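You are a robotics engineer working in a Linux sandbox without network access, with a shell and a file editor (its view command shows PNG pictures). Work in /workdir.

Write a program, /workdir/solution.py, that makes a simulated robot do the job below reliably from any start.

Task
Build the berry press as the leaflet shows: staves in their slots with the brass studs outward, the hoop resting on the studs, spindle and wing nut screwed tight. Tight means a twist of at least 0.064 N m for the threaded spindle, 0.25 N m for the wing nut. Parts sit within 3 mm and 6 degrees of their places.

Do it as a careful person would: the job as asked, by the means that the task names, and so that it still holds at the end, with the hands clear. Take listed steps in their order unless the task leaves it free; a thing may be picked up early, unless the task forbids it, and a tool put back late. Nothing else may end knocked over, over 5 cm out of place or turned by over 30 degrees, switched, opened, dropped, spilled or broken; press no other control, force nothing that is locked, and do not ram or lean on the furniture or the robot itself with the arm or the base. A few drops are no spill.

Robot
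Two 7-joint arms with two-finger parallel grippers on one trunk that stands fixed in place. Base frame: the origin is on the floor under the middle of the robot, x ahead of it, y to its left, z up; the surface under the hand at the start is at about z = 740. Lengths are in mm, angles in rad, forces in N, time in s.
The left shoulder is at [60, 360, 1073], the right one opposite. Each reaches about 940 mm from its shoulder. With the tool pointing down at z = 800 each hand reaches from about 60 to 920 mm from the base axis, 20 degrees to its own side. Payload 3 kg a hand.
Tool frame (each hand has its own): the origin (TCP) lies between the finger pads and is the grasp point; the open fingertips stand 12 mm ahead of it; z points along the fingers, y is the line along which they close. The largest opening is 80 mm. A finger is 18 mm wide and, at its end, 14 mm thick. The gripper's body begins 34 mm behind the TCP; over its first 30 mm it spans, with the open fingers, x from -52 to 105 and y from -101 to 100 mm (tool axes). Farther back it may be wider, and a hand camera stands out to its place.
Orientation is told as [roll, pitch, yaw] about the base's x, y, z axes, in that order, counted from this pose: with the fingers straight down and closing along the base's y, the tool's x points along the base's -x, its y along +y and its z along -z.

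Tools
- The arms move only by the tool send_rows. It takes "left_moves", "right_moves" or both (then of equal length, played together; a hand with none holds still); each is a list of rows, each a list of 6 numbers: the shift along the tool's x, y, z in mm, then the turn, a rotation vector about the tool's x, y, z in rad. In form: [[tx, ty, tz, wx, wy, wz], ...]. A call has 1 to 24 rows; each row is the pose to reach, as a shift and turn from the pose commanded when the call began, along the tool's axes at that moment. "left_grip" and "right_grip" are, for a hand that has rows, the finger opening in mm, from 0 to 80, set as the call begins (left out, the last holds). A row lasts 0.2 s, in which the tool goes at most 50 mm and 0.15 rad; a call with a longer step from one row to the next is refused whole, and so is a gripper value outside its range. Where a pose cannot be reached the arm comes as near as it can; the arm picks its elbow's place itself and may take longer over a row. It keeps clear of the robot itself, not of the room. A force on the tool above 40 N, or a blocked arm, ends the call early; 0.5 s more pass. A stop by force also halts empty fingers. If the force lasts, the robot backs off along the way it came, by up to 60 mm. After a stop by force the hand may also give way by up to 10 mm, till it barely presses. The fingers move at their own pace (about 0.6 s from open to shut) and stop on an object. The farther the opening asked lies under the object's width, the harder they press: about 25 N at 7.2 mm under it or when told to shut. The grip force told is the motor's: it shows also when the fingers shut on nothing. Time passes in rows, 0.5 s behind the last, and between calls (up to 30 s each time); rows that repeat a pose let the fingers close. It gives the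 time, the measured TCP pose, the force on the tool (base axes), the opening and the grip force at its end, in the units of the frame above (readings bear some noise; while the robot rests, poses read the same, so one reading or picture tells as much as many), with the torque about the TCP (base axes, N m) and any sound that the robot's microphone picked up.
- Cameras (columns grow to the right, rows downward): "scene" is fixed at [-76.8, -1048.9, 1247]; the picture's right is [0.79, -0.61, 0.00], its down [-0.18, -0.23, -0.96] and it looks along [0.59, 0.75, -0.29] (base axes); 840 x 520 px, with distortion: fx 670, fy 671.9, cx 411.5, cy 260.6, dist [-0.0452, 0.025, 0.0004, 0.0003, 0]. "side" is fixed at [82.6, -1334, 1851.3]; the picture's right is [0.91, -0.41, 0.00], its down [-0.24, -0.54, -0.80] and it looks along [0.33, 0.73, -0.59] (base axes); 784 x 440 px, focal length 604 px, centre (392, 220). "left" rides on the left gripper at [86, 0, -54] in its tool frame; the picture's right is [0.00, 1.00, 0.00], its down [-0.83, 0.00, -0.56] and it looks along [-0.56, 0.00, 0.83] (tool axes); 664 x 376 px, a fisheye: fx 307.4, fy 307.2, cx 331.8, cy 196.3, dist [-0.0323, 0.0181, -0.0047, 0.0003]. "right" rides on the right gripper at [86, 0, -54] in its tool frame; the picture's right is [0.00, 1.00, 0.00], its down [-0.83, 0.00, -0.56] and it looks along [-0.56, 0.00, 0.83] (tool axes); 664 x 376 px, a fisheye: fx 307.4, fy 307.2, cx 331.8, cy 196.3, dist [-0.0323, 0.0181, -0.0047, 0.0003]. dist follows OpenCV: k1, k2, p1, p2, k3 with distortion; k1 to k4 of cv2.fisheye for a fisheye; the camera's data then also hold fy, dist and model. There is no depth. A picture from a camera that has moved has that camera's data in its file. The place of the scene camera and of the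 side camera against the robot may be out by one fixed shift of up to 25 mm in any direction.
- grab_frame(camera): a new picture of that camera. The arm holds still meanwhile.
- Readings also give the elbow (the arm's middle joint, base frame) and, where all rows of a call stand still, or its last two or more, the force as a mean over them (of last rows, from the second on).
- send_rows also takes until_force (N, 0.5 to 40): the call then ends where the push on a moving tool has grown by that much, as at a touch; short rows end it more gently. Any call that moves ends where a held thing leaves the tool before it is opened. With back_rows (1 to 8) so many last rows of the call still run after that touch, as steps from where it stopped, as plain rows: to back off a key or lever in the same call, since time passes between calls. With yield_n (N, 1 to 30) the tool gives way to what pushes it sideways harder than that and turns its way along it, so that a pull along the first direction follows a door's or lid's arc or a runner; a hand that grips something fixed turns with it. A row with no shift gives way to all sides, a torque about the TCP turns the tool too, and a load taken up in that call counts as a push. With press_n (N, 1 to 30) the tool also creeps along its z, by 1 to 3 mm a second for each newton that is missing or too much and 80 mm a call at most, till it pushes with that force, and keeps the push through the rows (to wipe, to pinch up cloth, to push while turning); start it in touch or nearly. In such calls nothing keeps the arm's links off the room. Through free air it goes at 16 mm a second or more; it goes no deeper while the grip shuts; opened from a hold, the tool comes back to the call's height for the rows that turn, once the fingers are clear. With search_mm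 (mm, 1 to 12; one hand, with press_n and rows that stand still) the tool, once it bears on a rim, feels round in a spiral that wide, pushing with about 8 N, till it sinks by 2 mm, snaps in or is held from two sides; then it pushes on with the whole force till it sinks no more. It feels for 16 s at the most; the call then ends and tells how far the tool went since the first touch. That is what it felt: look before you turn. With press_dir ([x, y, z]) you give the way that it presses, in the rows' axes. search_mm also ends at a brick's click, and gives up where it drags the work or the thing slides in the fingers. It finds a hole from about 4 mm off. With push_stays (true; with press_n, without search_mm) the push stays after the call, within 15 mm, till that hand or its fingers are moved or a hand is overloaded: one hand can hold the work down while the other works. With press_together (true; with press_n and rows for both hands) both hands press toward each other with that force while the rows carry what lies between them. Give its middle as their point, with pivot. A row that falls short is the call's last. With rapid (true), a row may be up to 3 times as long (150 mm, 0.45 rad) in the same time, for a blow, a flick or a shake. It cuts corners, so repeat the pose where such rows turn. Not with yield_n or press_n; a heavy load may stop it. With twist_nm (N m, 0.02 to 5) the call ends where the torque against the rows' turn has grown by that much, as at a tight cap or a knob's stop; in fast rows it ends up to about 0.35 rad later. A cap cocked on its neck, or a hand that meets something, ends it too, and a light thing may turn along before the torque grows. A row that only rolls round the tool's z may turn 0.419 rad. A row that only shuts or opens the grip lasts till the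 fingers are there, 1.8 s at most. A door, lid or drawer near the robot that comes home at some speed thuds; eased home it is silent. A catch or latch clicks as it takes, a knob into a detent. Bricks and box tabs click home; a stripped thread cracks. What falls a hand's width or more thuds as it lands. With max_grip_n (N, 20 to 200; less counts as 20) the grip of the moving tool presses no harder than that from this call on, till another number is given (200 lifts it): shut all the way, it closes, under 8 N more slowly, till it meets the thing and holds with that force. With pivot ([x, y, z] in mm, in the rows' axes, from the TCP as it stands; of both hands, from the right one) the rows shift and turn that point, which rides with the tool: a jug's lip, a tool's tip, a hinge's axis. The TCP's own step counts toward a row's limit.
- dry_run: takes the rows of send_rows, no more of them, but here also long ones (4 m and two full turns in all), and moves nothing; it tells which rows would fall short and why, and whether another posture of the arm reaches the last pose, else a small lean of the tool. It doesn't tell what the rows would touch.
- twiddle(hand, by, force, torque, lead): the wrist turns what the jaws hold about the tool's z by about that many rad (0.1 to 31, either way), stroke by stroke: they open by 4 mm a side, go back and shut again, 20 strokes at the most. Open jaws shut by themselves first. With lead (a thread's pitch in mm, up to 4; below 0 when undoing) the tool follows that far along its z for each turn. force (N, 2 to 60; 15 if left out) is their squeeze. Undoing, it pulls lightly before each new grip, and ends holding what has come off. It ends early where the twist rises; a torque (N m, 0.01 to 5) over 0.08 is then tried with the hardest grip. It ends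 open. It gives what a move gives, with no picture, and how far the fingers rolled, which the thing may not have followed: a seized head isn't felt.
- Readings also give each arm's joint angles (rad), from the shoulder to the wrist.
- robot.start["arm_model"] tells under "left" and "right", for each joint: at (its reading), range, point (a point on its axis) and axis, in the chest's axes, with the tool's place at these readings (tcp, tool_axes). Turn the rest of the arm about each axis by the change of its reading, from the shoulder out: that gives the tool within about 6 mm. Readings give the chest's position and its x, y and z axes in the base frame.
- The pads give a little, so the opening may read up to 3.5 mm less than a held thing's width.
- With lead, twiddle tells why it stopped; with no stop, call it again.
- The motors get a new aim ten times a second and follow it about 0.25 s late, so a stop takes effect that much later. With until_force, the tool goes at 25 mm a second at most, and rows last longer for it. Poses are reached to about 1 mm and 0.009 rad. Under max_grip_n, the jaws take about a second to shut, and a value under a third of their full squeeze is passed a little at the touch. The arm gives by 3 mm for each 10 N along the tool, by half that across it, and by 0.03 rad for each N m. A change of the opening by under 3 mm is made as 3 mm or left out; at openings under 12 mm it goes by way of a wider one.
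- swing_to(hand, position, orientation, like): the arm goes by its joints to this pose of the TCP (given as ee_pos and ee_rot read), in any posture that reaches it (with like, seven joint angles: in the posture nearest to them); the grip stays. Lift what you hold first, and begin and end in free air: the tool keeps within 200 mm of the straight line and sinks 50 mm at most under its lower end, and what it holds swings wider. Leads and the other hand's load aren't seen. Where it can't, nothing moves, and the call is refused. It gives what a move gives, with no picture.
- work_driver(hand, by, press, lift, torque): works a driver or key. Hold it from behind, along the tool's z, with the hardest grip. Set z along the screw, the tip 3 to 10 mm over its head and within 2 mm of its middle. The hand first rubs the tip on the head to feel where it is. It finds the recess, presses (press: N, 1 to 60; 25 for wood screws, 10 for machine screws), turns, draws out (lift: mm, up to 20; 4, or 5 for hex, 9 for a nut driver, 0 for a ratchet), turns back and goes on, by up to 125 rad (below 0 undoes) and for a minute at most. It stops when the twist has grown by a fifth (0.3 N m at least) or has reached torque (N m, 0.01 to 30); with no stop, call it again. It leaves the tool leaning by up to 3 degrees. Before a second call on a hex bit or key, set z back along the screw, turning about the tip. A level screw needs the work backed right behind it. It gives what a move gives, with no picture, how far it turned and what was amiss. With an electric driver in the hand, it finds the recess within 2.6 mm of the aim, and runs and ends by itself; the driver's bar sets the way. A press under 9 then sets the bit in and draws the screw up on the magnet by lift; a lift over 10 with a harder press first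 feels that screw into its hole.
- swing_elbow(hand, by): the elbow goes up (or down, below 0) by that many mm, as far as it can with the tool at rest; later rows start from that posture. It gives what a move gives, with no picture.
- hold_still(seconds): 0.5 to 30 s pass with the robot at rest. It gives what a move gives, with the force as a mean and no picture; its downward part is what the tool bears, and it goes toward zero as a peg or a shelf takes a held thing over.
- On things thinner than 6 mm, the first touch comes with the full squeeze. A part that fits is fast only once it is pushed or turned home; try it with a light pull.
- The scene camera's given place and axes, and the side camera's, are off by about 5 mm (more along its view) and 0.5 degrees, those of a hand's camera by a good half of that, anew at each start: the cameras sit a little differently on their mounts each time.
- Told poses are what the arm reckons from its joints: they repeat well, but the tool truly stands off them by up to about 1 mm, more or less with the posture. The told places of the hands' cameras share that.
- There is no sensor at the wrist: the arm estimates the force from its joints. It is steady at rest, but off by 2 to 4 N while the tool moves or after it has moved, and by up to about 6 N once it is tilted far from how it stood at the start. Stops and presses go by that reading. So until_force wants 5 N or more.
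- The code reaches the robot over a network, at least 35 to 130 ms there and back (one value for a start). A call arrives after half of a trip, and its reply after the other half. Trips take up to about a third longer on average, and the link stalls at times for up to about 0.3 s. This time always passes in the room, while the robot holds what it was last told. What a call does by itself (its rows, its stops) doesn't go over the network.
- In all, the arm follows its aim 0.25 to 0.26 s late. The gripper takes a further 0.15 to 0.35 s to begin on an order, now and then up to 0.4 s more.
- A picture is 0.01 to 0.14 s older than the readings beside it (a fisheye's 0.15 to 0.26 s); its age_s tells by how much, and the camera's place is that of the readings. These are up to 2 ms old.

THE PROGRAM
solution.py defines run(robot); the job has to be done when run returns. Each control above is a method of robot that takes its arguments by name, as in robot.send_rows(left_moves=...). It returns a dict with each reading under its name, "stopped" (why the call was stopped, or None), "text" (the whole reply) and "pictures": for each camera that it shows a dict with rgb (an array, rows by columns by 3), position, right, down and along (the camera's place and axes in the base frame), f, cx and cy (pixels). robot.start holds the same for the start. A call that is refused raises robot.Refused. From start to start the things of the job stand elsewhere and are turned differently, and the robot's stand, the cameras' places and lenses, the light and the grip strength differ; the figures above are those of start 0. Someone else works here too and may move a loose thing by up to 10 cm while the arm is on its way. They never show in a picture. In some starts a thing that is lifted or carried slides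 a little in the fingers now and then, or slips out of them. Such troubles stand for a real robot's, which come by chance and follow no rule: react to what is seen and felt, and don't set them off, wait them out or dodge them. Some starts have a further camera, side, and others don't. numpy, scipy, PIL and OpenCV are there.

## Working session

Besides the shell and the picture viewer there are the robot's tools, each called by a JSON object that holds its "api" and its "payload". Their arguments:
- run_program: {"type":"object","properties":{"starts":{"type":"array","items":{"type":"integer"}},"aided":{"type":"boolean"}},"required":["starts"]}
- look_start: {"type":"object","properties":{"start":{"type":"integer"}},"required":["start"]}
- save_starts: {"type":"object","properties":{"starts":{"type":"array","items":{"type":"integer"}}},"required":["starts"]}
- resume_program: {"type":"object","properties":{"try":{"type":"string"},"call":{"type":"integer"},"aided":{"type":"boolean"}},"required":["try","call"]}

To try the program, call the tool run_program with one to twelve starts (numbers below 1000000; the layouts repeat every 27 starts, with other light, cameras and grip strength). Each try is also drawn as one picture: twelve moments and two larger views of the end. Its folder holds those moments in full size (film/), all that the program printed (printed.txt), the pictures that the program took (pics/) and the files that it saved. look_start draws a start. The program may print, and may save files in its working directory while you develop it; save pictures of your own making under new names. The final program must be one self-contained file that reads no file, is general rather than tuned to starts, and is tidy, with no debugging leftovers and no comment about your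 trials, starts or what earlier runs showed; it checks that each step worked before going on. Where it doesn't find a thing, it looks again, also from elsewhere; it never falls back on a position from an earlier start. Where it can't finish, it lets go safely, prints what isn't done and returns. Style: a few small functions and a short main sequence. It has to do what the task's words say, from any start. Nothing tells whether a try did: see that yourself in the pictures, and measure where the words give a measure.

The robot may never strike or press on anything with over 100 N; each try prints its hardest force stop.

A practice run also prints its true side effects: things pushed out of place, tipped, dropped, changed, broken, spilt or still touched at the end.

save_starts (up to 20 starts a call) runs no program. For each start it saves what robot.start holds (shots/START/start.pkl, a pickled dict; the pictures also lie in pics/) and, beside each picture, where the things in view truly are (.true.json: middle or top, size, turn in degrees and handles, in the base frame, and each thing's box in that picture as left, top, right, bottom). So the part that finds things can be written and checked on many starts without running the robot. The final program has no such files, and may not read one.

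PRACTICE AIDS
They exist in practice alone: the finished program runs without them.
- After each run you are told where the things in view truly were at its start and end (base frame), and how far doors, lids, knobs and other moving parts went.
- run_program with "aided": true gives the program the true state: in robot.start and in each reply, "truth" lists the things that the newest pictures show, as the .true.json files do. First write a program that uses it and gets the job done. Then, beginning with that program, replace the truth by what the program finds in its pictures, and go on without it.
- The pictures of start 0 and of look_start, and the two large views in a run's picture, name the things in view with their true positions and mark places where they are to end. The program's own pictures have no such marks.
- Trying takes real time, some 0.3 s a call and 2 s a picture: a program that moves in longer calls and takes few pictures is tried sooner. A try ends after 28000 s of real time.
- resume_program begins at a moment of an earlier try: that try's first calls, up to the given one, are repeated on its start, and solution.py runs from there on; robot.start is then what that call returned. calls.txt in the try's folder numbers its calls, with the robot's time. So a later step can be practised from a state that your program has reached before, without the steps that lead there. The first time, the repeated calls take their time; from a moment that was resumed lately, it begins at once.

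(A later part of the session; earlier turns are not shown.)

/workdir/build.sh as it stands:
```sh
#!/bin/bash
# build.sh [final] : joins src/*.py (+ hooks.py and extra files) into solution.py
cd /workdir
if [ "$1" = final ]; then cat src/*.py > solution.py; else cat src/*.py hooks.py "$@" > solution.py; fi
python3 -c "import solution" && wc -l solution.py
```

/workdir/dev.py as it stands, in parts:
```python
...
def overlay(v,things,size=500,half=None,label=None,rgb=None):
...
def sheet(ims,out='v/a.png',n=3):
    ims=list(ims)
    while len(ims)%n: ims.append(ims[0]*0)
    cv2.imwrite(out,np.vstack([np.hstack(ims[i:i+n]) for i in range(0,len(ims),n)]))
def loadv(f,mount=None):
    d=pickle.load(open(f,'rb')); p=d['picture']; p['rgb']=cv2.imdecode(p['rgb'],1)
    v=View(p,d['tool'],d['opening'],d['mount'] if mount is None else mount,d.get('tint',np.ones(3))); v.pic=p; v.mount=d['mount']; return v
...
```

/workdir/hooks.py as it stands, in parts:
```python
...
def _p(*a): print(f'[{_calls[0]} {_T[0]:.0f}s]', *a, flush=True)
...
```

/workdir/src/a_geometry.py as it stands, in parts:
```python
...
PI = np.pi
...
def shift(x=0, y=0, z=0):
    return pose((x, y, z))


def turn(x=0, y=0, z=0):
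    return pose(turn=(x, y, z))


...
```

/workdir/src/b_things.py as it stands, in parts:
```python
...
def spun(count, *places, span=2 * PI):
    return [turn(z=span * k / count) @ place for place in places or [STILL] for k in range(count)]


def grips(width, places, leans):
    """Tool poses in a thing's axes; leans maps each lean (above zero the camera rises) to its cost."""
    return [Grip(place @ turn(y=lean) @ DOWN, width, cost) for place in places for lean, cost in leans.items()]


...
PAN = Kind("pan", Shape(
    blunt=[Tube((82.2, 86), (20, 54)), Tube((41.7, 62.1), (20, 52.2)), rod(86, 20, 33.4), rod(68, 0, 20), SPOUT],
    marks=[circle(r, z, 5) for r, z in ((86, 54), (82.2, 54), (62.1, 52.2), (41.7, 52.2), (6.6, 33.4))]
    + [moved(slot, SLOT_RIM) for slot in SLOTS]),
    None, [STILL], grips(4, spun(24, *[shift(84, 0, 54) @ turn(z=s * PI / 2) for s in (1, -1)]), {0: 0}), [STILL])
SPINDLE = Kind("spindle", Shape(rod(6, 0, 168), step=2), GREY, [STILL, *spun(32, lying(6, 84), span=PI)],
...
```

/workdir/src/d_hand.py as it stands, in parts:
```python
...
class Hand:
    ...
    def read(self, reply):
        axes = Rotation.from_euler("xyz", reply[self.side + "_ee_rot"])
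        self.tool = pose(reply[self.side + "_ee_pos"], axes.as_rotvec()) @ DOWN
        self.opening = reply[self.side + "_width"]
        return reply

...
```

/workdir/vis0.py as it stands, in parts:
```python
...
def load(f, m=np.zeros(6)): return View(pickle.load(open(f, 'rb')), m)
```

```bash
cd /workdir && cat src/g_work.py hooks.py dev.py
```

```text
# ---------------------------------------------------------------- taking and fitting

Seat = collections.namedtuple("Seat", "place entry")


def differ(first, second, distance, angle):
    step = as_row(inv(first) @ second)
    return norm(step[:3]) > distance or norm(step[3:]) > angle


def take(scene, things, goals):
    """Grips one of the things in a way that suits one of the goals. Gives the plan and the thing's pose in the hand."""
    for _ in range(8):
        plan = best_plan(scene, things, goals)
        if plan is None:
            raise Stuck(f"no hand can get at the {things[0].kind.name}")
        _, hand, thing, grip, _ = plan
        opening, expected = grip.width + PLAY, thing.place @ grip.tool
        scene.go(hand, expected @ HOVER, grip=opening)
        if not scene.follow(hand.look(), thing):
            scene.find([thing], [expected[:3, 3]])
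            continue
        tool = thing.place @ grip.tool
        if differ(expected, tool, 10, 0.25) or hand.strain(tool) + crowding(scene, hand, tool, opening, thing) == np.inf:
            continue
        tool = shift(z=max(0, 1 - floor_gap(scene, tool, opening))) @ tool
        if not (hand.move(tool @ shift(z=-25)) or hand.move(tool, until_force=10)):
            hold = inv(hand.tool) @ thing.place
            hand.set_fingers(0)
            if hand.holds(grip.width):
                return plan, hold
            hand.set_fingers(opening)
        hand.move(tool @ HOVER)
    raise Stuck(f"the {things[0].kind.name} cannot be gripped")


def hold_seen(scene, view, thing, hold):
    """How the thing sits between the fingers now, or None if it is not there."""
    view.behind(scene.besides(thing))
    axes, spread = view.tool @ turn(x=PI / 2), (2, 2, 1, 0.02, 0.02, 0.06)
    same = view.settle(thing.kind, [view.tool @ hold], 1, spread, axes)
    slid = view.settle(thing.kind, [view.tool @ turn(y=angle) @ hold for angle in np.arange(-0.6, 0.61, 0.03)], 14, spread, axes)
    seen = slid if slid.agreement > same.agreement + 0.06 else same
    return inv(view.tool) @ seen.place if seen.agreement > 0.4 else None


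def lowest(scene, hand, thing, opening, tool_at, height):
    """How near to its place the hand can bring a thing before it would touch the press."""
    while height > 0:
        step = max(0.5, min(height, room(scene, hand, tool_at(height), opening, thing) - 1.5))
        if room(scene, hand, tool_at(height - step), opening, thing) < 1.5:
            break
        height -= step
    return height


def lower(scene, plan, hold, seat):
    """Sets the held thing on its guide and takes it down as far as the hand can follow. Tells whether it went on."""
    _, hand, thing, grip, goal = plan
    twin = inv(scene.pan.place @ shift(z=seat.entry - SINK) @ seat.place) @ goal
    tool_at = lambda height: scene.pan.place @ shift(z=height) @ seat.place @ twin @ inv(hold)
    for _ in range(6):
        scene.go(hand, tool_at(seat.entry + 15), thing, hold)
        if not hand.holds(grip.width):
            return False
        view = hand.look()
        hold = hold_seen(scene, view, thing, hold)
        if hold is None:
            raise Stuck(f"the {thing.kind.name} does not show between the fingers")
        thing.place = view.tool @ hold
        if not scene.follow(view, scene.pan):
            raise Stuck("the pan is not where it was")
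        if differ(view.tool, tool_at(seat.entry + 15), 6, 0.08):
            continue
        hand.steer(tool_at(seat.entry + 3), hold[:3, 3])
        depth = seat.entry + 3 - lowest(scene, hand, thing, grip.width + PLAY, tool_at, seat.entry)
        hand.move(shift(z=-depth) @ hand.aim, until_force=8)
        thing.place = hand.tool @ hold
        if hand.tool[2, 3] < tool_at(seat.entry - 2.5)[2, 3]:
            return True
    raise Stuck(f"the {thing.kind.name} does not go on")


def inspect(scene, hand, thing, seat):
    """Looks at the press from above. Tells whether the thing sits in its place, and notes where it is."""
    target = scene.pan.place @ seat.place
    tool = shift(*target[:2, 3], scene.pan.place[2, 3] + 240) @ turn(z=swing_and_yaw(hand.aim)[1]) @ DOWN
    hand.move(at_height(hand.aim, max(tool[2, 3], hand.aim[2, 3])), tool)
    view = hand.look()
    scene.follow(view, scene.pan)
    target = scene.pan.place @ seat.place
    target = min((target @ twin for twin in thing.kind.twins), key=lambda place: norm((place - thing.place)[:3, :3]))
    guesses = [shift(z=height) @ target for height in np.arange(-2, seat.entry + 8, 2)]
    seen = view.behind(scene.besides(thing)).settle(thing.kind, guesses, 1, (0.7, 0.7, 3, 0.02, 0.02, 0.04))
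    if seen.agreement < 0.45:
        scene.find([thing], [target[:3, 3]])
        return False
    thing.place = seen.place
    return not differ(target, seen.place, 3, 0.09)


def fit_part(scene, things, seat):
    """Takes one of the things and puts it in its place in the press."""
    for _ in range(5):
        goal = scene.pan.place @ shift(z=seat.entry - SINK) @ seat.place
        plan, hold = take(scene, things, [goal @ twin for twin in things[0].kind.twins])
        went_on = lower(scene, plan, hold, seat)
        plan.hand.set_fingers(plan.grip.width + PLAY)
        if not went_on:
            scene.find([plan.thing])
        elif inspect(scene, plan.hand, plan.thing, seat):
            scene.fitted.append(plan.thing)
            return plan.thing
        things = [plan.thing]
    raise Stuck(f"the {things[0].kind.name} does not stay in its place")


def draw_pan_near(scene):
    """The pan stands too far off to work on: slides it toward the robot by its rim."""
    goal = work_place(scene)
    for _ in range(3):
        if norm((goal - scene.pan.place)[:2, 3]) < 15:
            return
        plan, hold = take(scene, [scene.pan], [goal])
        plan.hand.move(pose((goal - scene.pan.place)[:3, 3] * (1, 1, 0)) @ plan.hand.aim, pace=12)
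        scene.pan.place = plan.hand.tool @ hold
        plan.hand.set_fingers(plan.grip.width + PLAY)
        scene.find_pan(scene.pan.place[:3, 3])
    raise Stuck("the pan cannot be drawn within reach")


def screw_spindle(scene, spindle):
    """Turns the spindle, which stands in the pan's hole, till it is tight."""
    hand = min(scene.hands, key=lambda hand: norm(scene.pan.place[:3, 3] - hand.shoulder))
    top = pose(moved(spindle.place, np.array([0, 0, 155])))
    tool = min((top @ twist @ DOWN for twist in ROUND), key=hand.strain)
    scene.go(hand, tool @ shift(z=-30), grip=30)
    hand.steer(tool @ shift(z=-22), np.zeros(3))
    hand.move(hand.aim @ shift(z=22), until_force=10)
    for _ in range(4):
        reply = hand.read(hand.robot.twiddle(hand=hand.side, by=31, force=30, lead=LEAD, torque=0.1))
        hand.aim = hand.tool
        if reply["stopped"]:
            break
    hand.set_fingers(30)
    if not (reply["stopped"] and inspect(scene, hand, spindle, Seat(shift(z=21.6), 12))):
        raise Stuck("the spindle is not screwed home")


SINK = 4
LEAD = 1.75
TOP = 189.6


def on_spindle(height):
    return Seat(shift(z=height), TOP - height)


def survey(scene):
    """Finds the boards, the pan and all the parts."""
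    for hand in scene.hands:
        hand.move(at_height(hand.aim, hand.home[2, 3]), hand.home, grip=80)
    pads_seen = [scene.measure_mount(hand) for hand in scene.hands]
    for hand in scene.hands:
        scene.find_bench(hand)
        hand.move(hand.home)
    scene.add(SPINDLE, scene.bench @ SOCKET)
    for place in RACK:
        scene.add(STAVE, scene.bench @ place)
    scene.find_pan(moved(scene.bench, np.array([80, 0, 0])))
    scene.find([scene.add(kind) for kind in (PLATE, STRAINER, SPACER, SPACER, WASHER, NUT, SPRING, HOOP)])
    return pads_seen


def build(scene):
    pads_seen = survey(scene)
    loose = lambda kind: [thing for thing in scene.things if thing.kind is kind and thing not in scene.fitted]
    draw_pan_near(scene)
    for hand, view in zip(scene.hands, pads_seen):
        scene.calibrate(hand, view)
    screw_spindle(scene, fit_part(scene, loose(SPINDLE), Seat(shift(z=29.3), 4.1)))
    fit_part(scene, loose(STRAINER), on_spindle(33.4))
    fit_part(scene, loose(SPRING), on_spindle(55.4))
    for slot in sorted(SLOTS, key=lambda slot: -norm((scene.pan.place @ slot)[:3, 3] - scene.hands[0].shoulder)):
        fit_part(scene, loose(STAVE), Seat(slot, 18.2))
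    fit_part(scene, loose(HOOP), Seat(shift(z=113), 21))
    fit_part(scene, loose(PLATE), on_spindle(111.4))
    fit_part(scene, loose(SPACER), on_spindle(141.4))
    fit_part(scene, loose(SPACER), on_spindle(157.4))
    fit_part(scene, loose(WASHER), on_spindle(173.4))
    fit_part(scene, loose(NUT), on_spindle(TOP - 4))


def run(robot):
    scene = Scene(robot)
    try:
        build(scene)
    except Stuck as trouble:
        print("Not finished:", trouble)


# ---- development hooks
import pickle as _pk, time as _time
np.set_printoptions(precision=2, suppress=True, linewidth=200)
_n = [0]; _calls = [0]; _T = [0]; _S = [None]
def _p(*a): print(f'[{_calls[0]} {_T[0]:.0f}s]', *a, flush=True)
def _r(T): return None if T is None else np.round(as_row(T) * [1, 1, 1, 57.3, 57.3, 57.3], 1)
_init = View.__init__
def _vinit(self, picture, tool, opening, mount, tint):
    _init(self, picture, tool, opening, mount, tint); _n[0] += 1; self.n = _n[0]; sc = _S[0]
    _pk.dump(dict(picture={k: (cv2.imencode('.png', v)[1] if k == 'rgb' else v) for k, v in picture.items()}, tool=tool, opening=opening, mount=mount, tint=tint,
                  bench=sc.bench, things=[(t.kind.name, t.place, t in sc.fitted) for t in sc.things]), open('view%03d.pkl' % _n[0], 'wb'))
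View.__init__ = _vinit
_settle = View.settle
def _vsettle(self, kind, guesses, reach, *a, **k):
    s = _settle(self, kind, guesses, reach, *a, **k)
    if reach != 7:
        g = guesses[0] if len(guesses) < 2 or kind is not PAN and reach == 12 else guesses[len(guesses) // 2] if reach == 14 else guesses[1] if reach == 1 else guesses[0]
        _p('   v%d' % self.n, kind.name, 'r%d' % reach, '%.2f %.2f' % s[:2], np.round(s.place[:3, 3], 1), 'd', _r(inv(g) @ s.place))
        _pk.dump((self.n, kind.name, s.place, s.agreement, reach), open('fits.pkl', 'ab'))
    return s
View.settle = _vsettle
def _wrap(owner, name, show):
    old = owner[name] if isinstance(owner, dict) else getattr(owner, name)
    def new(*a, **k):
        out = old(*a, **k); text = show(out, *a, **k)
        if text: _p(text)
        return out
    owner.__setitem__(name, new) if isinstance(owner, dict) else setattr(owner, name, new)
_wrap(Scene, 'search', lambda s, sc, v, t: f'  search v{v.n} {t.kind.name} {s.score:.2f} {s.agreement:.2f} {_r(s.place)}' if s.score > .4 else None)
_wrap(Scene, 'measure_mount', lambda v, sc, h: f'mount {h.side} {_r(h.mount)}')
_wrap(Scene, 'calibrate', lambda o, sc, h, v: f'calibrated {h.side} {_r(inv(v.camera) @ v.tool @ h.mount)} pan {_r(sc.pan.place)}')
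_wrap(Scene, 'find_bench', lambda o, sc, h: f'bench {_r(sc.bench)} tint {h.tint}')
_wrap(Scene, 'find_pan', lambda o, sc, *a: f'pan {_r(sc.pan.place)}')
_wrap(Hand, 'steer', lambda o, h, t, p: f'  steer miss {moved(t, p) - moved(h.tool, p)} rot {_r(inv(t) @ h.tool)[3:]}')
_wrap(globals(), 'best_plan', lambda p, sc, things, *a, **k: f'plan {things[0].kind.name} ' + (f'{p.hand.side} cost {p.cost:.1f} at {np.round(p.thing.place[:3, 3])} lean {norm(swing_and_yaw(p.thing.place @ p.grip.tool)[0]):.2f}>{norm(swing_and_yaw(p.goal @ p.grip.tool)[0]):.2f} wound {p.hand.posture(p.thing.place @ p.grip.tool)[2]:.1f}>{p.hand.posture(p.goal @ p.grip.tool)[2]:.1f}' if p else 'NONE'))
_wrap(globals(), 'take', lambda o, *a, **k: f'  took, opening {o[0].hand.opening} off {_r(o[1] @ o[0].grip.tool)}')
_wrap(globals(), 'lowest', lambda o, *a, **k: f'  lowest {o:.1f} of {a[-1]:.1f}')
_wrap(globals(), 'lower', lambda o, sc, plan, hold, seat: f'  lowered {o} height {(plan.thing.place - sc.pan.place @ seat.place)[2, 3]:.1f}')
_wrap(globals(), 'inspect', lambda o, sc, h, t, seat: f'INSPECT {t.kind.name} {o} {_r(inv(sc.pan.place @ seat.place) @ t.place)}')
class _Robot:
    def __init__(s, robot): s.robot, s.start, s.Refused = robot, robot.start, robot.Refused
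    def __getattr__(s, name):
        def call(**k):
            out = getattr(s.robot, name)(**k); _calls[0] += 1; _T[0] = out.get('t', _T[0])
            if out.get('stopped') or 'short' in out['text'] or 'sound' in out['text'] or name == 'twiddle':
                side = 'left' if 'left_moves' in k or k.get('hand') == 'left' else 'right'
                _p('  !', name, out.get('stopped'), out.get(side + '_ee_pos'), out.get(side + '_force'), out.get(side + '_width'), {a: b for a, b in out.items() if a not in ('text', 'pictures', 'stopped', 't', 'truth') and not a.startswith(('left_', 'right_', 'chest'))})
            return out
        return call
_sinit = Scene.__init__
def _scinit(self, robot): _sinit(self, _Robot(robot)); _S[0] = self
Scene.__init__ = _scinit
import glob,pickle,json,time,sys
exec(open('/workdir/src/a_geometry.py').read())
import os
for _f in ('b_things','c_vision','d_hand','e_scene','f_plan','g_work'):
    if os.path.exists(f'/workdir/src/{_f}.py'): exec(compile(open(f'/workdir/src/{_f}.py').read(),_f,'exec'))
np.set_printoptions(precision=3,suppress=True,linewidth=170)
def toolof(rep,side):
    T=np.eye(4); T[:3,:3]=Rotation.from_euler('xyz',rep[side+'_ee_rot']).as_matrix()@np.diag([-1.,1,-1]); T[:3,3]=rep[side+'_ee_pos']; return T
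def camof(p):
    T=np.eye(4); u,_,vt=np.linalg.svd(np.array([p['right'],p['down'],p['along']],float).T); T[:3,:3]=u@vt; T[:3,3]=p['position']; return T
def overlay(v,things,size=500,half=None,label=None,rgb=None):
    uv=np.vstack([v.pixels(moved(inv(v.camera)@T,v.visible(s,inv(v.camera)@T)[:,0])) for s,T in things]+[np.zeros((0,2))])
    if not len(uv): uv=np.array([[332.,188]])
    c=(uv.min(0)+uv.max(0))/2; half=half or max((uv.max(0)-uv.min(0)).max()/2+12,25); sc=size/2/half
    M=np.array([[-sc,0,size/2+sc*c[0]],[0,-sc,size/2+sc*c[1]]])
    im=cv2.warpAffine(topic(v),M,(size,size),flags=cv2.INTER_CUBIC)
    for p in uv@M[:,:2].T+M[:,2]: cv2.circle(im,(int(p[0]*16),int(p[1]*16)),14,(0,255,0),-1,cv2.LINE_AA,4)
    if label: cv2.putText(im,label,(4,16),0,.5,(0,0,0),3); cv2.putText(im,label,(4,16),0,.5,(0,255,255),1)
    return im
def topic(v): return (np.clip(v.light*1.7,0,1)**(1/2.2)*255).astype(np.uint8)[:,:,::-1].copy()
def sheet(ims,out='v/a.png',n=3):
    ims=list(ims)
    while len(ims)%n: ims.append(ims[0]*0)
    cv2.imwrite(out,np.vstack([np.hstack(ims[i:i+n]) for i in range(0,len(ims),n)]))
def loadv(f,mount=None):
    d=pickle.load(open(f,'rb')); p=d['picture']; p['rgb']=cv2.imdecode(p['rgb'],1)
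    v=View(p,d['tool'],d['opening'],d['mount'] if mount is None else mount,d.get('tint',np.ones(3))); v.pic=p; v.mount=d['mount']; return v
def truth(s):
    T={}
    for f in glob.glob(f'/workdir/shots/{s%27}/pics/*.true.json'):
        for t in json.load(open(f))['things']: T[(t['name'],tuple(t['centre']))]=t
    return list(T.values())
RUNS={55:'runs/015_start55',**{s:f'runs/016_start{s}' for s in (57,60,61,70,73)}}
def refv(s,i):
    M={(a,b):m for a,b,m in pickle.load(open('/workdir/G.pkl','rb'))[1]}
    return loadv(RUNS[s]+'/view%03d.pkl'%i,M[(s,4 if i<10 else 15)])
def ortho(v,x0,x1,y0,y1,z,res=.5,grid=50):
    X,Y=np.meshgrid(np.arange(x1,x0,-res),np.arange(y1,y0,-res),indexing='ij'); P=np.stack([X,Y,X*0+z],-1)
    uv=v.pixels(moved(inv(v.camera),P)).astype(np.float32); im=cv2.remap(topic(v),uv,None,cv2.INTER_CUBIC)
    for x in range(x0//grid*grid,x1,grid):
        r=int((x1-x)/res); cv2.putText(im,str(x),(0,r),0,.45,(255,255,0),1)
        for y in range(y0//grid*grid,y1,grid): cv2.drawMarker(im,(int((y1-y)/res),r),(255,255,0),0,7)
    for y in range(y0//grid*grid,y1,grid): cv2.putText(im,str(y),(int((y1-y)/res),12),0,.45,(255,255,0),1)
    return im
```

```bash
cd /workdir && cut -c1-220 runs/017_start66/printed.txt | tail -50; ls runs/017_start66 runs/017_start66/pics | head -80; cat runs/017_start66/calls.txt | cut -c1-200 | tail -40
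```

```text
[4 6s] mount left [ 85.5  -3.2 -56.3 -26.7 -26.8  86.9]
[6 8s] mount right [ 84.5  -1.6 -52.1 -26.7 -26.9  87.1]
[9 12s] bench [740.   50.4 740.1   0.1   0.1   0.3] tint [1.45 1.   0.4 ]
[13 23s] bench [739.4  48.9 739.5  -0.2   0.1  -0.2] tint [1.62 1.   0.39]
[18 34s]    v5 pan r4 0.80 0.98 [811.2  41.1 739.9] d [ 1.8 -0.8  0.5  0.   0.   5.1]
[18 34s] pan [ 811.2   41.1  739.9   -0.1   -0.3 -175.1]
[23 44s]   search v6 pressure plate 0.76 0.88 [ 715.3 -133.8  749.9   -0.3   -0.1   -0.6]
[23 44s]   search v6 strainer disc 0.70 0.78 [ 834.8 -132.4  749.7   -0.1   -0.9   -0. ]
[23 44s]   search v6 spacer 0.68 0.83 [ 593.1 -115.3  749.5   -1.     0.4   -2. ]
[23 44s]   search v6 spacer 0.63 0.85 [ 799.9 -377.6  743.9   13.3    0.2   -0. ]
[23 44s]   search v6 washer 0.73 0.83 [ 640.7 -313.   767.2   -3.5    7.3   -0.8]
[23 44s]   search v6 wing nut 0.63 0.77 [ 603.7 -249.1  750.8   -0.7   -0.7   98.4]
[23 44s]   search v6 spring 0.60 0.81 [ 752.  -318.2  749.3   -1.1   -1.8    0.4]
[32 82s]   search v8 hoop 0.62 0.67 [800.5 316.6 749.8   0.3   0.5   0.8]
[32 82s] plan pan left cost 0.2 at [811.  41. 740.] lean 0.00>0.00 wound 0.0>0.2
[36 94s]    v9 pan r12 0.73 0.93 [811.4  41.  741.1] d [-0.2  0.1  1.2 -0.1  0.   0. ]
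[38 97s]   ! send_rows stopped in row 1 (left hand): the force on the tool changed by as much as was asked; the commanded pose now lies on the row's line, as far along as the tool got [732.8, 13.3, 805.2] [-0.2, 0.9, -0.
[39 98s] plan pan left cost 0.0 at [811.  41. 741.] lean 0.00>0.00 wound 0.0>0.2
[42 100s]    v10 pan r12 0.76 0.93 [811.7  41.3 740.9] d [-0.4 -0.3 -0.2 -0.1  0.  -0. ]
[44 103s]   ! send_rows stopped in row 1 (left hand): the force on the tool changed by as much as was asked; the commanded pose now lies on the row's line, as far along as the tool got [732.7, 12.3, 805.0] [-0.5, 0.1, -0
[45 104s] plan pan left cost 0.0 at [812.  41. 741.] lean 0.00>0.00 wound 0.0>0.2
[48 106s]    v11 pan r12 0.76 0.94 [811.7  41.1 741. ] d [ 0.1  0.2  0.1 -0.1  0.   0. ]
[50 109s]   ! send_rows stopped in row 1 (left hand): the force on the tool changed by as much as was asked; the commanded pose now lies on the row's line, as far along as the tool got [732.5, 12.6, 805.1] [-2.2, 2.0, 0.
[51 110s] plan pan left cost 0.0 at [812.  41. 741.] lean 0.00>0.00 wound 0.0>0.2
[54 112s]    v12 pan r12 0.76 0.94 [811.7  41.1 741.1] d [-0.1  0.   0.2 -0.   0.   0.1]
[56 115s]   ! send_rows stopped in row 1 (left hand): the force on the tool changed by as much as was asked; the commanded pose now lies on the row's line, as far along as the tool got [732.6, 12.8, 805.2] [-2.3, 0.3, -0
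[57 116s] plan pan left cost 0.0 at [812.  41. 741.] lean 0.00>0.00 wound 0.0>0.2
[60 118s]    v13 pan r12 0.76 0.94 [811.8  41.1 741. ] d [-0.  -0.  -0.1 -0.   0.  -0. ]
[62 120s]   ! send_rows stopped in row 1 (left hand): the force on the tool changed by as much as was asked; the commanded pose now lies on the row's line, as far along as the tool got [732.9, 12.0, 805.3] [-3.3, 0.4, 0.
[63 121s] plan pan left cost 0.0 at [812.  41. 741.] lean 0.00>0.00 wound 0.0>0.2
[66 123s]    v14 pan r12 0.76 0.94 [811.8  41.2 741.1] d [-0.1 -0.1  0.1 -0.   0.   0. ]
[68 126s]   ! send_rows stopped in row 1 (left hand): the force on the tool passed its limit at 40 N (the readings are from after the stop); the commanded pose is now the measured one [732.4, 12.3, 804.9] [-1.5, 1.7, 1.4
[69 127s] plan pan left cost 0.0 at [812.  41. 741.] lean 0.00>0.00 wound 0.0>0.2
[72 129s]    v15 pan r12 0.75 0.94 [811.6  41.3 741.1] d [ 0.2 -0.1 -0.  -0.   0.  -0. ]
[74 132s]   ! send_rows stopped in row 1 (left hand): the force on the tool changed by as much as was asked; the commanded pose now lies on the row's line, as far along as the tool got [733.0, 12.5, 805.0] [-1.1, 0.9, 0.
[75 133s] plan pan left cost 0.0 at [812.  41. 741.] lean 0.00>0.00 wound 0.0>0.2
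[78 135s]    v16 pan r12 0.76 0.95 [811.8  41.2 741.2] d [-0.2  0.2  0.1 -0.   0.   0. ]
[80 138s]   ! send_rows stopped in row 1 (left hand): the force on the tool changed by as much as was asked; the commanded pose now lies on the row's line, as far along as the tool got [732.5, 12.7, 805.2] [-1.5, -0.1, 1
Not finished: the pan cannot be gripped
runs/017_start66:
calls.txt
film
film.png
fits.pkl
pics
printed.txt
solution.py
view001.pkl
view002.pkl
view003.pkl
view004.pkl
view005.pkl
view006.pkl
view007.pkl
view008.pkl
view009.pkl
view010.pkl
view011.pkl
view012.pkl
view013.pkl
view014.pkl
view015.pkl
view016.pkl

runs/017_start66/pics:
000_left.json
000_left.png
000_right.json
000_right.png
000_scene.json
000_scene.png
000_side.json
000_side.png
005_left.json
005_left.png
007_right.json
007_right.png
011_left.json
011_left.png
016_right.json
016_right.png
024_left.json
024_left.png
030_right.json
030_right.png
035_right.json
035_right.png
041_left.json
041_left.png
046_left.json
046_left.png
053_left.json
053_left.png
060_left.json
060_left.png
067_left.json
067_left.png
074_left.json
074_left.png
081_left.json
081_left.png
088_left.json
088_left.png
095_left.json
095_left.png
42 100.0 s grab_frame
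43 101.0 s send_rows
44 102.7 s send_rows
45 103.7 s send_rows
46 104.6 s send_rows
47 105.7 s hold_still
48 105.8 s grab_frame
49 107.1 s send_rows
50 108.8 s send_rows
51 109.6 s send_rows
52 110.5 s send_rows
53 111.6 s hold_still
54 111.7 s grab_frame
55 113.0 s send_rows
56 114.7 s send_rows
57 115.5 s send_rows
58 116.3 s send_rows
59 117.5 s hold_still
60 117.6 s grab_frame
61 118.7 s send_rows
62 120.4 s send_rows
63 121.4 s send_rows
64 122.3 s send_rows
65 123.4 s hold_still
66 123.5 s grab_frame
67 124.8 s send_rows
68 126.2 s send_rows
69 127.2 s send_rows
70 128.1 s send_rows
71 129.2 s hold_still
72 129.3 s grab_frame
73 130.4 s send_rows
74 132.2 s send_rows
75 133.1 s send_rows
76 134.0 s send_rows
77 135.1 s hold_still
78 135.2 s grab_frame
79 136.5 s send_rows
80 138.2 s send_rows
81 139.2 s send_rows
```

```bash
cd /workdir && cat > t20.py <<'E'
from dev import *
d=pickle.load(open('runs/017_start66/view009.pkl','rb'))
print(d['tool'], d['opening'], [ (a,b[:3,3]) for a,b,c in d['things'][:1]])
ims=[]
for i in (9,10,11):
    d=pickle.load(open('runs/017_start66/view%03d.pkl'%i,'rb'))
    v=loadv('runs/017_start66/view%03d.pkl'%i)
    ims.append(overlay(v,[(PAN.shape,d['things'][0][1])],half=250,size=600))
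sheet(ims)
E
python3 t20.py
```

```text
[[ -0.346   0.938  -0.    732.2  ]
 [  0.938   0.346  -0.004  13.1  ]
 [ -0.004  -0.002  -1.    843.8  ]
 [  0.      0.      0.      1.   ]] 18.0 [('pan', array([811.195,  41.087, 739.946]))]
```

```bash
cd /workdir && python3 - <<'E'
import re
s=open('src/b_things.py').read()
s=s.replace("grips(4, spun(24, *[shift(84, 0, 54) @ turn(z=s * PI / 2) for s in (1, -1)]), {0: 0})","grips(0, spun(24, *[shift(86, 0, 54) @ turn(z=s * PI / 2) for s in (1, -1)]), {0: 0})")
open('src/b_things.py','w').write(s)
s=open('hooks.py').read()
a=s.index("            if out.get('stopped') or 'short'"); b=s.index("            return out\n        return call")
s=s[:a]+'''            extra = {a: b for a, b in out.items() if a not in ('text', 'pictures', 'stopped', 't', 'truth') and not a.startswith(('left_', 'right_', 'chest')) and 'joints allow' not in a}
            if name != 'dry_run' and (out.get('stopped') or extra or name == 'twiddle'):
                side = 'left' if 'left_moves' in k or k.get('hand') == 'left' else 'right'
                why = (out.get('stopped') or '').split(': ', 1)[-1].split(';')[0].replace('the force on the tool', 'F').replace('changed by as much as was asked', 'touch')[:70]
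                _p('  !', name[:4], side[0], why, out.get(side + '_ee_pos'), out.get(side + '_force'), out.get(side + '_width'), str(extra)[:200] if extra else '')
'''+s[b:]
open('hooks.py','w').write(s)
E
./build.sh
```

```text
992 solution.py
```

{"api": "run_program", "payload": {"starts": [66]}}

```text
start 66: the program ran to its end; ended at 157 s after 97 calls; force stops 0; side effects: none; picture: runs/018_start66/film.png
truly, at the start (base frame, mm): berry press pan middle [795.0, 39.0, 767.0], turned -85.0 degrees; oak stave middle [614.0, 419.0, 800.0], turned -90.0 degrees; oak stave middle [614.0, 367.0, 800.0], turned -90.0 degrees; oak stave middle [614.0, 315.0, 800.0], turned -90.0 degrees; oak stave middle [614.0, 263.0, 800.0], turned -90.0 degrees; oak stave middle [614.0, 211.0, 800.0], turned -90.0 degrees; oak stave middle [674.0, 419.0, 800.0], turned -90.0 degrees; oak stave middle [674.0, 367.0, 800.0], turned -90.0 degrees; oak stave middle [674.0, 315.0, 800.0], turned -90.0 degrees; oak stave middle [674.0, 263.0, 800.0], turned -90.0 degrees; oak stave middle [674.0, 211.0, 800.0], turned -90.0 degrees; steel hoop middle [800.0, 315.0, 758.0], turned -90.0 degrees; strainer disc middle [835.0, -130.0, 761.0], turned -90.0 degrees; return spring middle [750.0, -315.0, 778.0], turned -90.0 degrees; pressure plate middle [715.0, -132.0, 765.0], turned -90.0 degrees; dark spacer middle [798.0, -376.0, 753.0], turned 103.0 degrees
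truly, at the end (base frame, mm): berry press pan middle [791.0, 39.0, 767.0], turned -85.0 degrees; oak stave middle [614.0, 419.0, 800.0], turned -90.0 degrees; oak stave middle [614.0, 367.0, 800.0], turned -90.0 degrees; oak stave middle [614.0, 315.0, 800.0], turned -90.0 degrees; oak stave middle [614.0, 263.0, 800.0], turned -90.0 degrees; oak stave middle [614.0, 211.0, 800.0], turned -90.0 degrees; oak stave middle [674.0, 419.0, 800.0], turned -90.0 degrees; oak stave middle [674.0, 367.0, 800.0], turned -90.0 degrees; oak stave middle [674.0, 315.0, 800.0], turned -90.0 degrees; oak stave middle [674.0, 263.0, 800.0], turned -90.0 degrees; oak stave middle [674.0, 211.0, 800.0], turned -90.0 degrees; steel hoop middle [800.0, 315.0, 758.0], turned -90.0 degrees; strainer disc middle [835.0, -130.0, 761.0], turned -90.0 degrees; return spring middle [750.0, -315.0, 778.0], turned -90.0 degrees; pressure plate middle [715.0, -132.0, 765.0], turned -90.0 degrees; dark spacer middle [798.0, -376.0, 753.0], turned 103.0 degrees
    0.1   -0.8]
[23 43s]   search v6 strainer disc 0.71 0.78 [ 834.2 -132.4  749.    -0.1   -0.8    0. ]
[23 43s]   search v6 spacer 0.68 0.85 [ 799.3 -377.5  743.3   13.6    0.3    0. ]
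[23 43s]   search v6 spacer 0.67 0.85 [ 592.6 -115.1  749.1   -0.8    0.7   -1.2]
[23 43s]   search v6 washer 0.74 0.84 [ 640.7 -313.3  765.8    1.2    5.2    0.1]
[23 43s]   search v6 wing nut 0.63 0.76 [ 602.9 -249.6  751.1   -0.6    0.    98.3]
[23 43s]   search v6 spring 0.60 0.82 [ 751.6 -318.3  748.6   -1.1   -1.8   -0.1]
[27 66s]   ! grab r  None None None {'taken': ''}
[32 80s]   ! grab r  None None None {'taken': ''}
[32 80s]   search v8 hoop 0.63 0.58 [803.1 316.6 747.8  -0.6   0.3  -7.7]
[32 80s] plan pan left cost 0.2 at [811.  41. 740.] lean 0.00>0.00 wound 0.0>0.2
[36 91s]   ! grab r  None None None {'taken': ''}
[36 91s]    v9 pan r12 0.74 0.90 [811.4  41.1 741.1] d [-0.2  0.1  1.2 -0.1  0.  -0.1]
[41 97s] plan pan left cost 0.0 at [811.  41. 741.] lean 0.00>0.00 wound 0.0>0.2
[44 99s]   ! grab r  None None None {'taken': ''}
[44 99s]    v10 pan r12 0.76 0.93 [811.2  41.  741.2] d [ 0.2  0.1  0.1 -0.1  0.   0.1]
[49 106s] plan pan left cost 0.0 at [811.  41. 741.] lean 0.00>0.00 wound 0.0>0.2
[52 108s]   ! grab r  None None None {'taken': ''}
[52 108s]    v11 pan r12 0.75 0.93 [810.8  40.9 741.2] d [ 0.4  0.  -0.  -0.   0.  -0.1]
[57 114s] plan pan left cost 0.0 at [811.  41. 741.] lean 0.00>0.00 wound 0.0>0.2
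[60 116s]   ! grab r  None None None {'taken': ''}
[60 116s]    v12 pan r12 0.75 0.94 [810.3  40.9 741.5] d [ 0.4  0.   0.3 -0.   0.  -0.1]
[65 122s] plan pan left cost 0.0 at [810.  41. 742.] lean 0.00>0.00 wound 0.0>0.2
[68 124s]   ! grab r  None None None {'taken': ''}
[68 124s]    v13 pan r12 0.75 0.94 [809.7  41.1 741.2] d [ 0.6 -0.2 -0.4 -0.   0.   0. ]
[73 131s] plan pan left cost 0.0 at [810.  41. 741.] lean 0.00>0.00 wound 0.0>0.2
[76 133s]   ! grab r  None None None {'taken': ''}
[76 133s]    v14 pan r12 0.75 0.95 [809.3  40.9 741.1] d [ 0.4  0.1 -0.1 -0.   0.   0. ]
[81 139s] plan pan left cost 0.0 at [809.  41. 741.] lean 0.00>0.00 wound 0.0>0.2
[84 141s]   ! grab r  None None None {'taken': ''}
[84 141s]    v15 pan r12 0.75 0.94 [808.9  40.9 741. ] d [ 0.4 -0.  -0.1 -0.   0.  -0. ]
[89 148s] plan pan left cost 0.0 at [809.  41. 741.] lean 0.00>0.00 wound 0.0>0.2
[92 150s]   ! grab r  None None None {'taken': ''}
[92 150s]    v16 pan r12 0.76 0.95 [808.6  40.9 741.1] d [ 0.2  0.   0.2 -0.   0.   0. ]
Not finished: the pan cannot be gripped
```

```bash
cd /workdir && sed -i 's/grips(0, spun(24, \*\[shift(86, 0, 54)/grips(3, spun(24, *[shift(87.5, 0, 54)/' src/b_things.py && sed -i "s/'stopped', 't', 'truth')/'stopped', 't', 'truth', 'taken')/" hooks.py && ./build.sh
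```

```text
992 solution.py
```

{"api": "run_program", "payload": {"starts": [66]}}

```text
start 66: the program ran to its end; ended at 218 s after 118 calls; force stops 1, the hardest at 40 N; side effects: none; picture: runs/019_start66/film.png
truly, at the start (base frame, mm): berry press pan middle [795.0, 39.0, 767.0], turned -85.0 degrees; oak stave middle [614.0, 419.0, 800.0], turned -90.0 degrees; oak stave middle [614.0, 367.0, 800.0], turned -90.0 degrees; oak stave middle [614.0, 315.0, 800.0], turned -90.0 degrees; oak stave middle [614.0, 263.0, 800.0], turned -90.0 degrees; oak stave middle [614.0, 211.0, 800.0], turned -90.0 degrees; oak stave middle [674.0, 419.0, 800.0], turned -90.0 degrees; oak stave middle [674.0, 367.0, 800.0], turned -90.0 degrees; oak stave middle [674.0, 315.0, 800.0], turned -90.0 degrees; oak stave middle [674.0, 263.0, 800.0], turned -90.0 degrees; oak stave middle [674.0, 211.0, 800.0], turned -90.0 degrees; steel hoop middle [800.0, 315.0, 758.0], turned -90.0 degrees; strainer disc middle [835.0, -130.0, 761.0], turned -90.0 degrees; return spring middle [750.0, -315.0, 778.0], turned -90.0 degrees; pressure plate middle [715.0, -132.0, 765.0], turned -90.0 degrees; dark spacer middle [798.0, -376.0, 753.0], turned 103.0 degrees
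truly, at the end (base frame, mm): berry press pan middle [599.0, 46.0, 767.0], turned -80.0 degrees; oak stave middle [614.0, 419.0, 800.0], turned -90.0 degrees; oak stave middle [614.0, 367.0, 800.0], turned -90.0 degrees; oak stave middle [614.0, 315.0, 800.0], turned -90.0 degrees; oak stave middle [614.0, 263.0, 800.0], turned -90.0 degrees; oak stave middle [614.0, 211.0, 800.0], turned -90.0 degrees; oak stave middle [674.0, 419.0, 800.0], turned -90.0 degrees; oak stave middle [674.0, 367.0, 800.0], turned -90.0 degrees; oak stave middle [674.0, 315.0, 800.0], turned -90.0 degrees; oak stave middle [674.0, 263.0, 800.0], turned -90.0 degrees; oak stave middle [674.0, 211.0, 800.0], turned -90.0 degrees; steel hoop middle [800.0, 315.0, 758.0], turned -90.0 degrees; strainer disc middle [835.0, -130.0, 761.0], turned -90.0 degrees; return spring middle [750.0, -315.0, 778.0], turned -90.0 degrees; pressure plate middle [715.0, -132.0, 765.0], turned -90.0 degrees; dark spacer middle [798.0, -376.0, 753.0], turned 103.0 degrees
4.   46.7 740.2] d [-0.1  0.1  0.2  0.   0.   0. ]
[99 184s]    v21 spindle r1 0.68 0.70 [624.1  48.4 781.5] d [ 1.   1.2 12.   0.2 -0.2 -0. ]
[99 184s] INSPECT spindle False [  -0.5   -1.5   12.    -0.2   -0.4 -157.5]
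[99 184s] plan spindle right cost 0.0 at [624.  48. 781.] lean 0.00>0.00 wound -0.1>-0.1
[102 187s]    v22 spindle r12 0.66 0.59 [626.5  70.  784.4] d [13.8 16.9  2.9  5.4 -3.8 -9.5]
[105 191s]   took, opening 10.8 off [-0.5 -0.4  0.1 -0.  -0.1  0.1]
[106 193s]   ! send r F passed its limit at 40 N (the readings are from after the stop) [618.0, 52.6, 942.3] [-5.7, -1.6, 0.1] 10.8 {'stops so far': '1, the hardest at 40 N', 'stopped in row 2 (right hand)': 'the force on the tool passed its limit at 40 N (the readings are from after the stop); the commanded pose is now the measur
[107 194s]   ! hold r  [617.9, 52.4, 942.3] [-1.9, 2.3, -1.1] 10.8 {'stops so far': '1, the hardest at 40 N'}
[108 194s]    v23 spindle r1 0.64 0.52 [622.2  71.  790.2] d [ 1.   0.3  1.9  1.4 -1.9 -0. ]
[108 194s]    v23 spindle r14 0.67 0.56 [623.5  75.3 779.4] d [ 3.3  2.6 -9.4  2.5 -3.  -0. ]
[108 194s]    v23 pan r12 0.70 0.94 [616.4  48.8 740.3] d [ 7.1 -3.4  0.2  0.   0.  -0.1]
[109 196s]   ! send r the held thing left the tool [618.3, 51.6, 1017.1] [-1.9, -0.5, -1.1] 0.0 {'stops so far': '1, the hardest at 40 N', 'stopped in row 2 (right hand)': 'the held thing left the tool; the commanded pose is now the measured one'}
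[109 196s]   lowered False height 20.6
[110 197s]   ! send r  [618.5, 51.6, 1016.8] [-2.5, -1.1, -0.9] 26.0 {'stops so far': '1, the hardest at 40 N'}
[111 198s]   ! send r  [618.5, 51.6, 1016.8] [-2.5, -1.0, -0.9] 26.0 {'stops so far': '1, the hardest at 40 N'}
[112 201s]   ! send r  [590.9, -228.5, 994.6] [-1.9, 0.9, 0.4] 79.7 {'stops so far': '1, the hardest at 40 N'}
[113 202s]   ! hold r  [591.0, -228.2, 994.5] [-1.9, 0.9, 0.5] 79.7 {'stops so far': '1, the hardest at 40 N'}
[114 202s]   search v24 spindle 0.48 0.70 [ 534.6 -533.6  754.2  -65.3   85.    75.6]
[115 215s]   ! send r  [591.0, -228.2, 994.5] [-1.8, 1.0, 0.3] 79.7 {'stops so far': '1, the hardest at 40 N'}
[116 216s]   ! send r  [759.7, -225.7, 994.7] [-0.8, -0.5, -1.5] 79.7 {'stops so far': '1, the hardest at 40 N'}
[117 218s]   ! hold r  [759.6, -225.8, 994.6] [-0.8, -0.5, -1.7] 79.7 {'stops so far': '1, the hardest at 40 N'}
[118 218s]   search v25 spindle 0.67 0.65 [990.9 -70.6 743.6 -77.2  63.3  77.9]
[118 218s] plan spindle NONE
Not finished: no hand can get at the spindle
```

```bash
cd /workdir && sed -i "s/'truth', 'taken')/'truth', 'taken', 'stops so far')/; s/and 'joints allow' not in a}/and 'joints allow' not in a and not a.startswith('stopped in')}/" hooks.py && grep -v "! grab" runs/019_start66/printed.txt | cut -c1-170 | sed -n 14,50p
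```

```text
[32 85s]   search v8 hoop 0.64 0.66 [800.7 316.1 750.    0.2   0.4   0.2]
[32 85s] plan pan left cost 0.2 at [811.  41. 740.] lean 0.00>0.00 wound 0.0>0.2
[36 96s]    v9 pan r12 0.75 0.91 [811.6  41.2 741. ] d [-0.4 -0.1  0.9 -0.1  0.  -0. ]
[39 100s]   took, opening 4.0 off [-0.2 -0.   0.4 -0.   0.1 -0. ]
[45 110s]    v10 pan r4 0.80 0.97 [624.6  48.  740. ] d [ 1.  -1.2  0.3  0.  -0.  10.8]
[45 110s] pan [ 624.6   48.   740.    -0.1   -0.3 -169.3]
[49 115s]    v11 pan r12 0.80 0.98 [623.9  47.4 740.3] d [ 0.8  0.5  0.3 -0.  -0.  -0. ]
[53 120s]    v12 pan r12 0.79 0.96 [624.7  47.4 740.2] d [-0.8  0.2 -0.1 -0.   0.  -0. ]
[57 126s]    v13 pan r12 0.80 0.96 [624.8  47.1 739.9] d [-0.   0.3 -0.3 -0.   0.  -0.1]
[57 126s] calibrated left [ 0.4 -0.2  0.  -0.1 -0.2  0. ] pan [ 624.5   47.2  740.4   -0.    -0.1 -169.5]
[62 136s]    v14 pan r12 0.81 0.98 [623.8  47.  740.3] d [ 0.7  0.  -0.1  0.  -0.  -0.2]
[66 141s]    v15 pan r12 0.79 0.95 [624.1  46.5 740.1] d [-0.2  0.6 -0.2  0.   0.  -0.1]
[70 146s]    v16 pan r12 0.79 0.94 [624.4  47.3 740.1] d [-0.4 -0.8  0.   0.   0.   0.1]
[70 146s] calibrated right [-0.3 -0.2  0.1 -0.1  0.2 -0. ] pan [ 624.1   47.2  740.3    0.2   -0.2 -169.6]
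[70 146s] plan spindle right cost 1.2 at [ 843. -312.  751.] lean 0.25>0.25 wound 0.0>0.1
[74 152s]    v17 spindle r12 0.76 0.64 [ 862.5 -289.4  751.5] d [19.  22.2  0.8  7.6 -5.4 -5.5]
[77 157s]   took, opening 11.5 off [-0.4 -0.2  0.3 -0.1 -0.1 -0.1]
[81 162s]    v18 spindle r1 0.61 0.53 [621.8  41.3 788.2] d [-4.7 -3.8 -0.9 -0.3  0.5 -0. ]
[81 162s]    v18 spindle r14 0.69 0.80 [619.4  21.7 779.1] d [-17.4 -19.  -10.   -6.2   5.4   0. ]
[81 162s]    v18 pan r12 0.64 0.95 [623.6  46.7 740.2] d [ 0.6  0.4 -0.1  0.   0.  -0. ]
[84 165s]    v19 spindle r1 0.62 0.74 [623.3  43.7 790.9] d [-2.1 -1.6  2.1 -1.1  1.2  0. ]
[84 165s]    v19 spindle r14 0.69 0.83 [623.5  44.8 768.1] d [ -1.4  -0.8 -20.7  -0.4   0.6  -0. ]
[84 165s]    v19 pan r12 0.54 0.96 [623.5  46.8 740. ] d [ 0.1 -0.1 -0.2  0.  -0.  -0.1]
[88 170s]    v20 spindle r1 0.53 0.72 [623.   44.9 788.2] d [-1.4 -0.9 -0.2 -0.5  0.6  0. ]
[88 170s]    v20 spindle r14 0.65 0.69 [623.8  49.  776.8] d [  1.5   2.2 -11.6   1.   -0.8  -0. ]
[88 170s]    v20 pan r12 0.51 0.96 [623.9  46.8 740. ] d [-0.4  0.  -0.1  0.   0.  -0. ]
[94 179s]   steer miss [ 0.59 -0.4   0.44] rot [-0.2  0.4 -0.1]
[94 179s]   lowest 0.0 of 4.1
[95 180s]   lowered True height 0.4
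[99 184s]    v21 pan r12 0.74 0.97 [624.   46.7 740.2] d [-0.1  0.1  0.2  0.   0.   0. ]
[99 184s]    v21 spindle r1 0.68 0.70 [624.1  48.4 781.5] d [ 1.   1.2 12.   0.2 -0.2 -0. ]
[99 184s] INSPECT spindle False [  -0.5   -1.5   12.    -0.2   -0.4 -157.5]
[99 184s] plan spindle right cost 0.0 at [624.  48. 781.] lean 0.00>0.00 wound -0.1>-0.1
[102 187s]    v22 spindle r12 0.66 0.59 [626.5  70.  784.4] d [13.8 16.9  2.9  5.4 -3.8 -9.5]
[105 191s]   took, opening 10.8 off [-0.5 -0.4  0.1 -0.  -0.1  0.1]
[106 193s]   ! send r F passed its limit at 40 N (the readings are from after the stop) [618.0, 52.6, 942.3] [-5.7, -1.6, 0.1] 10.8 {'stops so far': '1, the hardest at 40
[107 194s]   ! hold r  [617.9, 52.4, 942.3] [-1.9, 2.3, -1.1] 10.8 {'stops so far': '1, the hardest at 40 N'}
```

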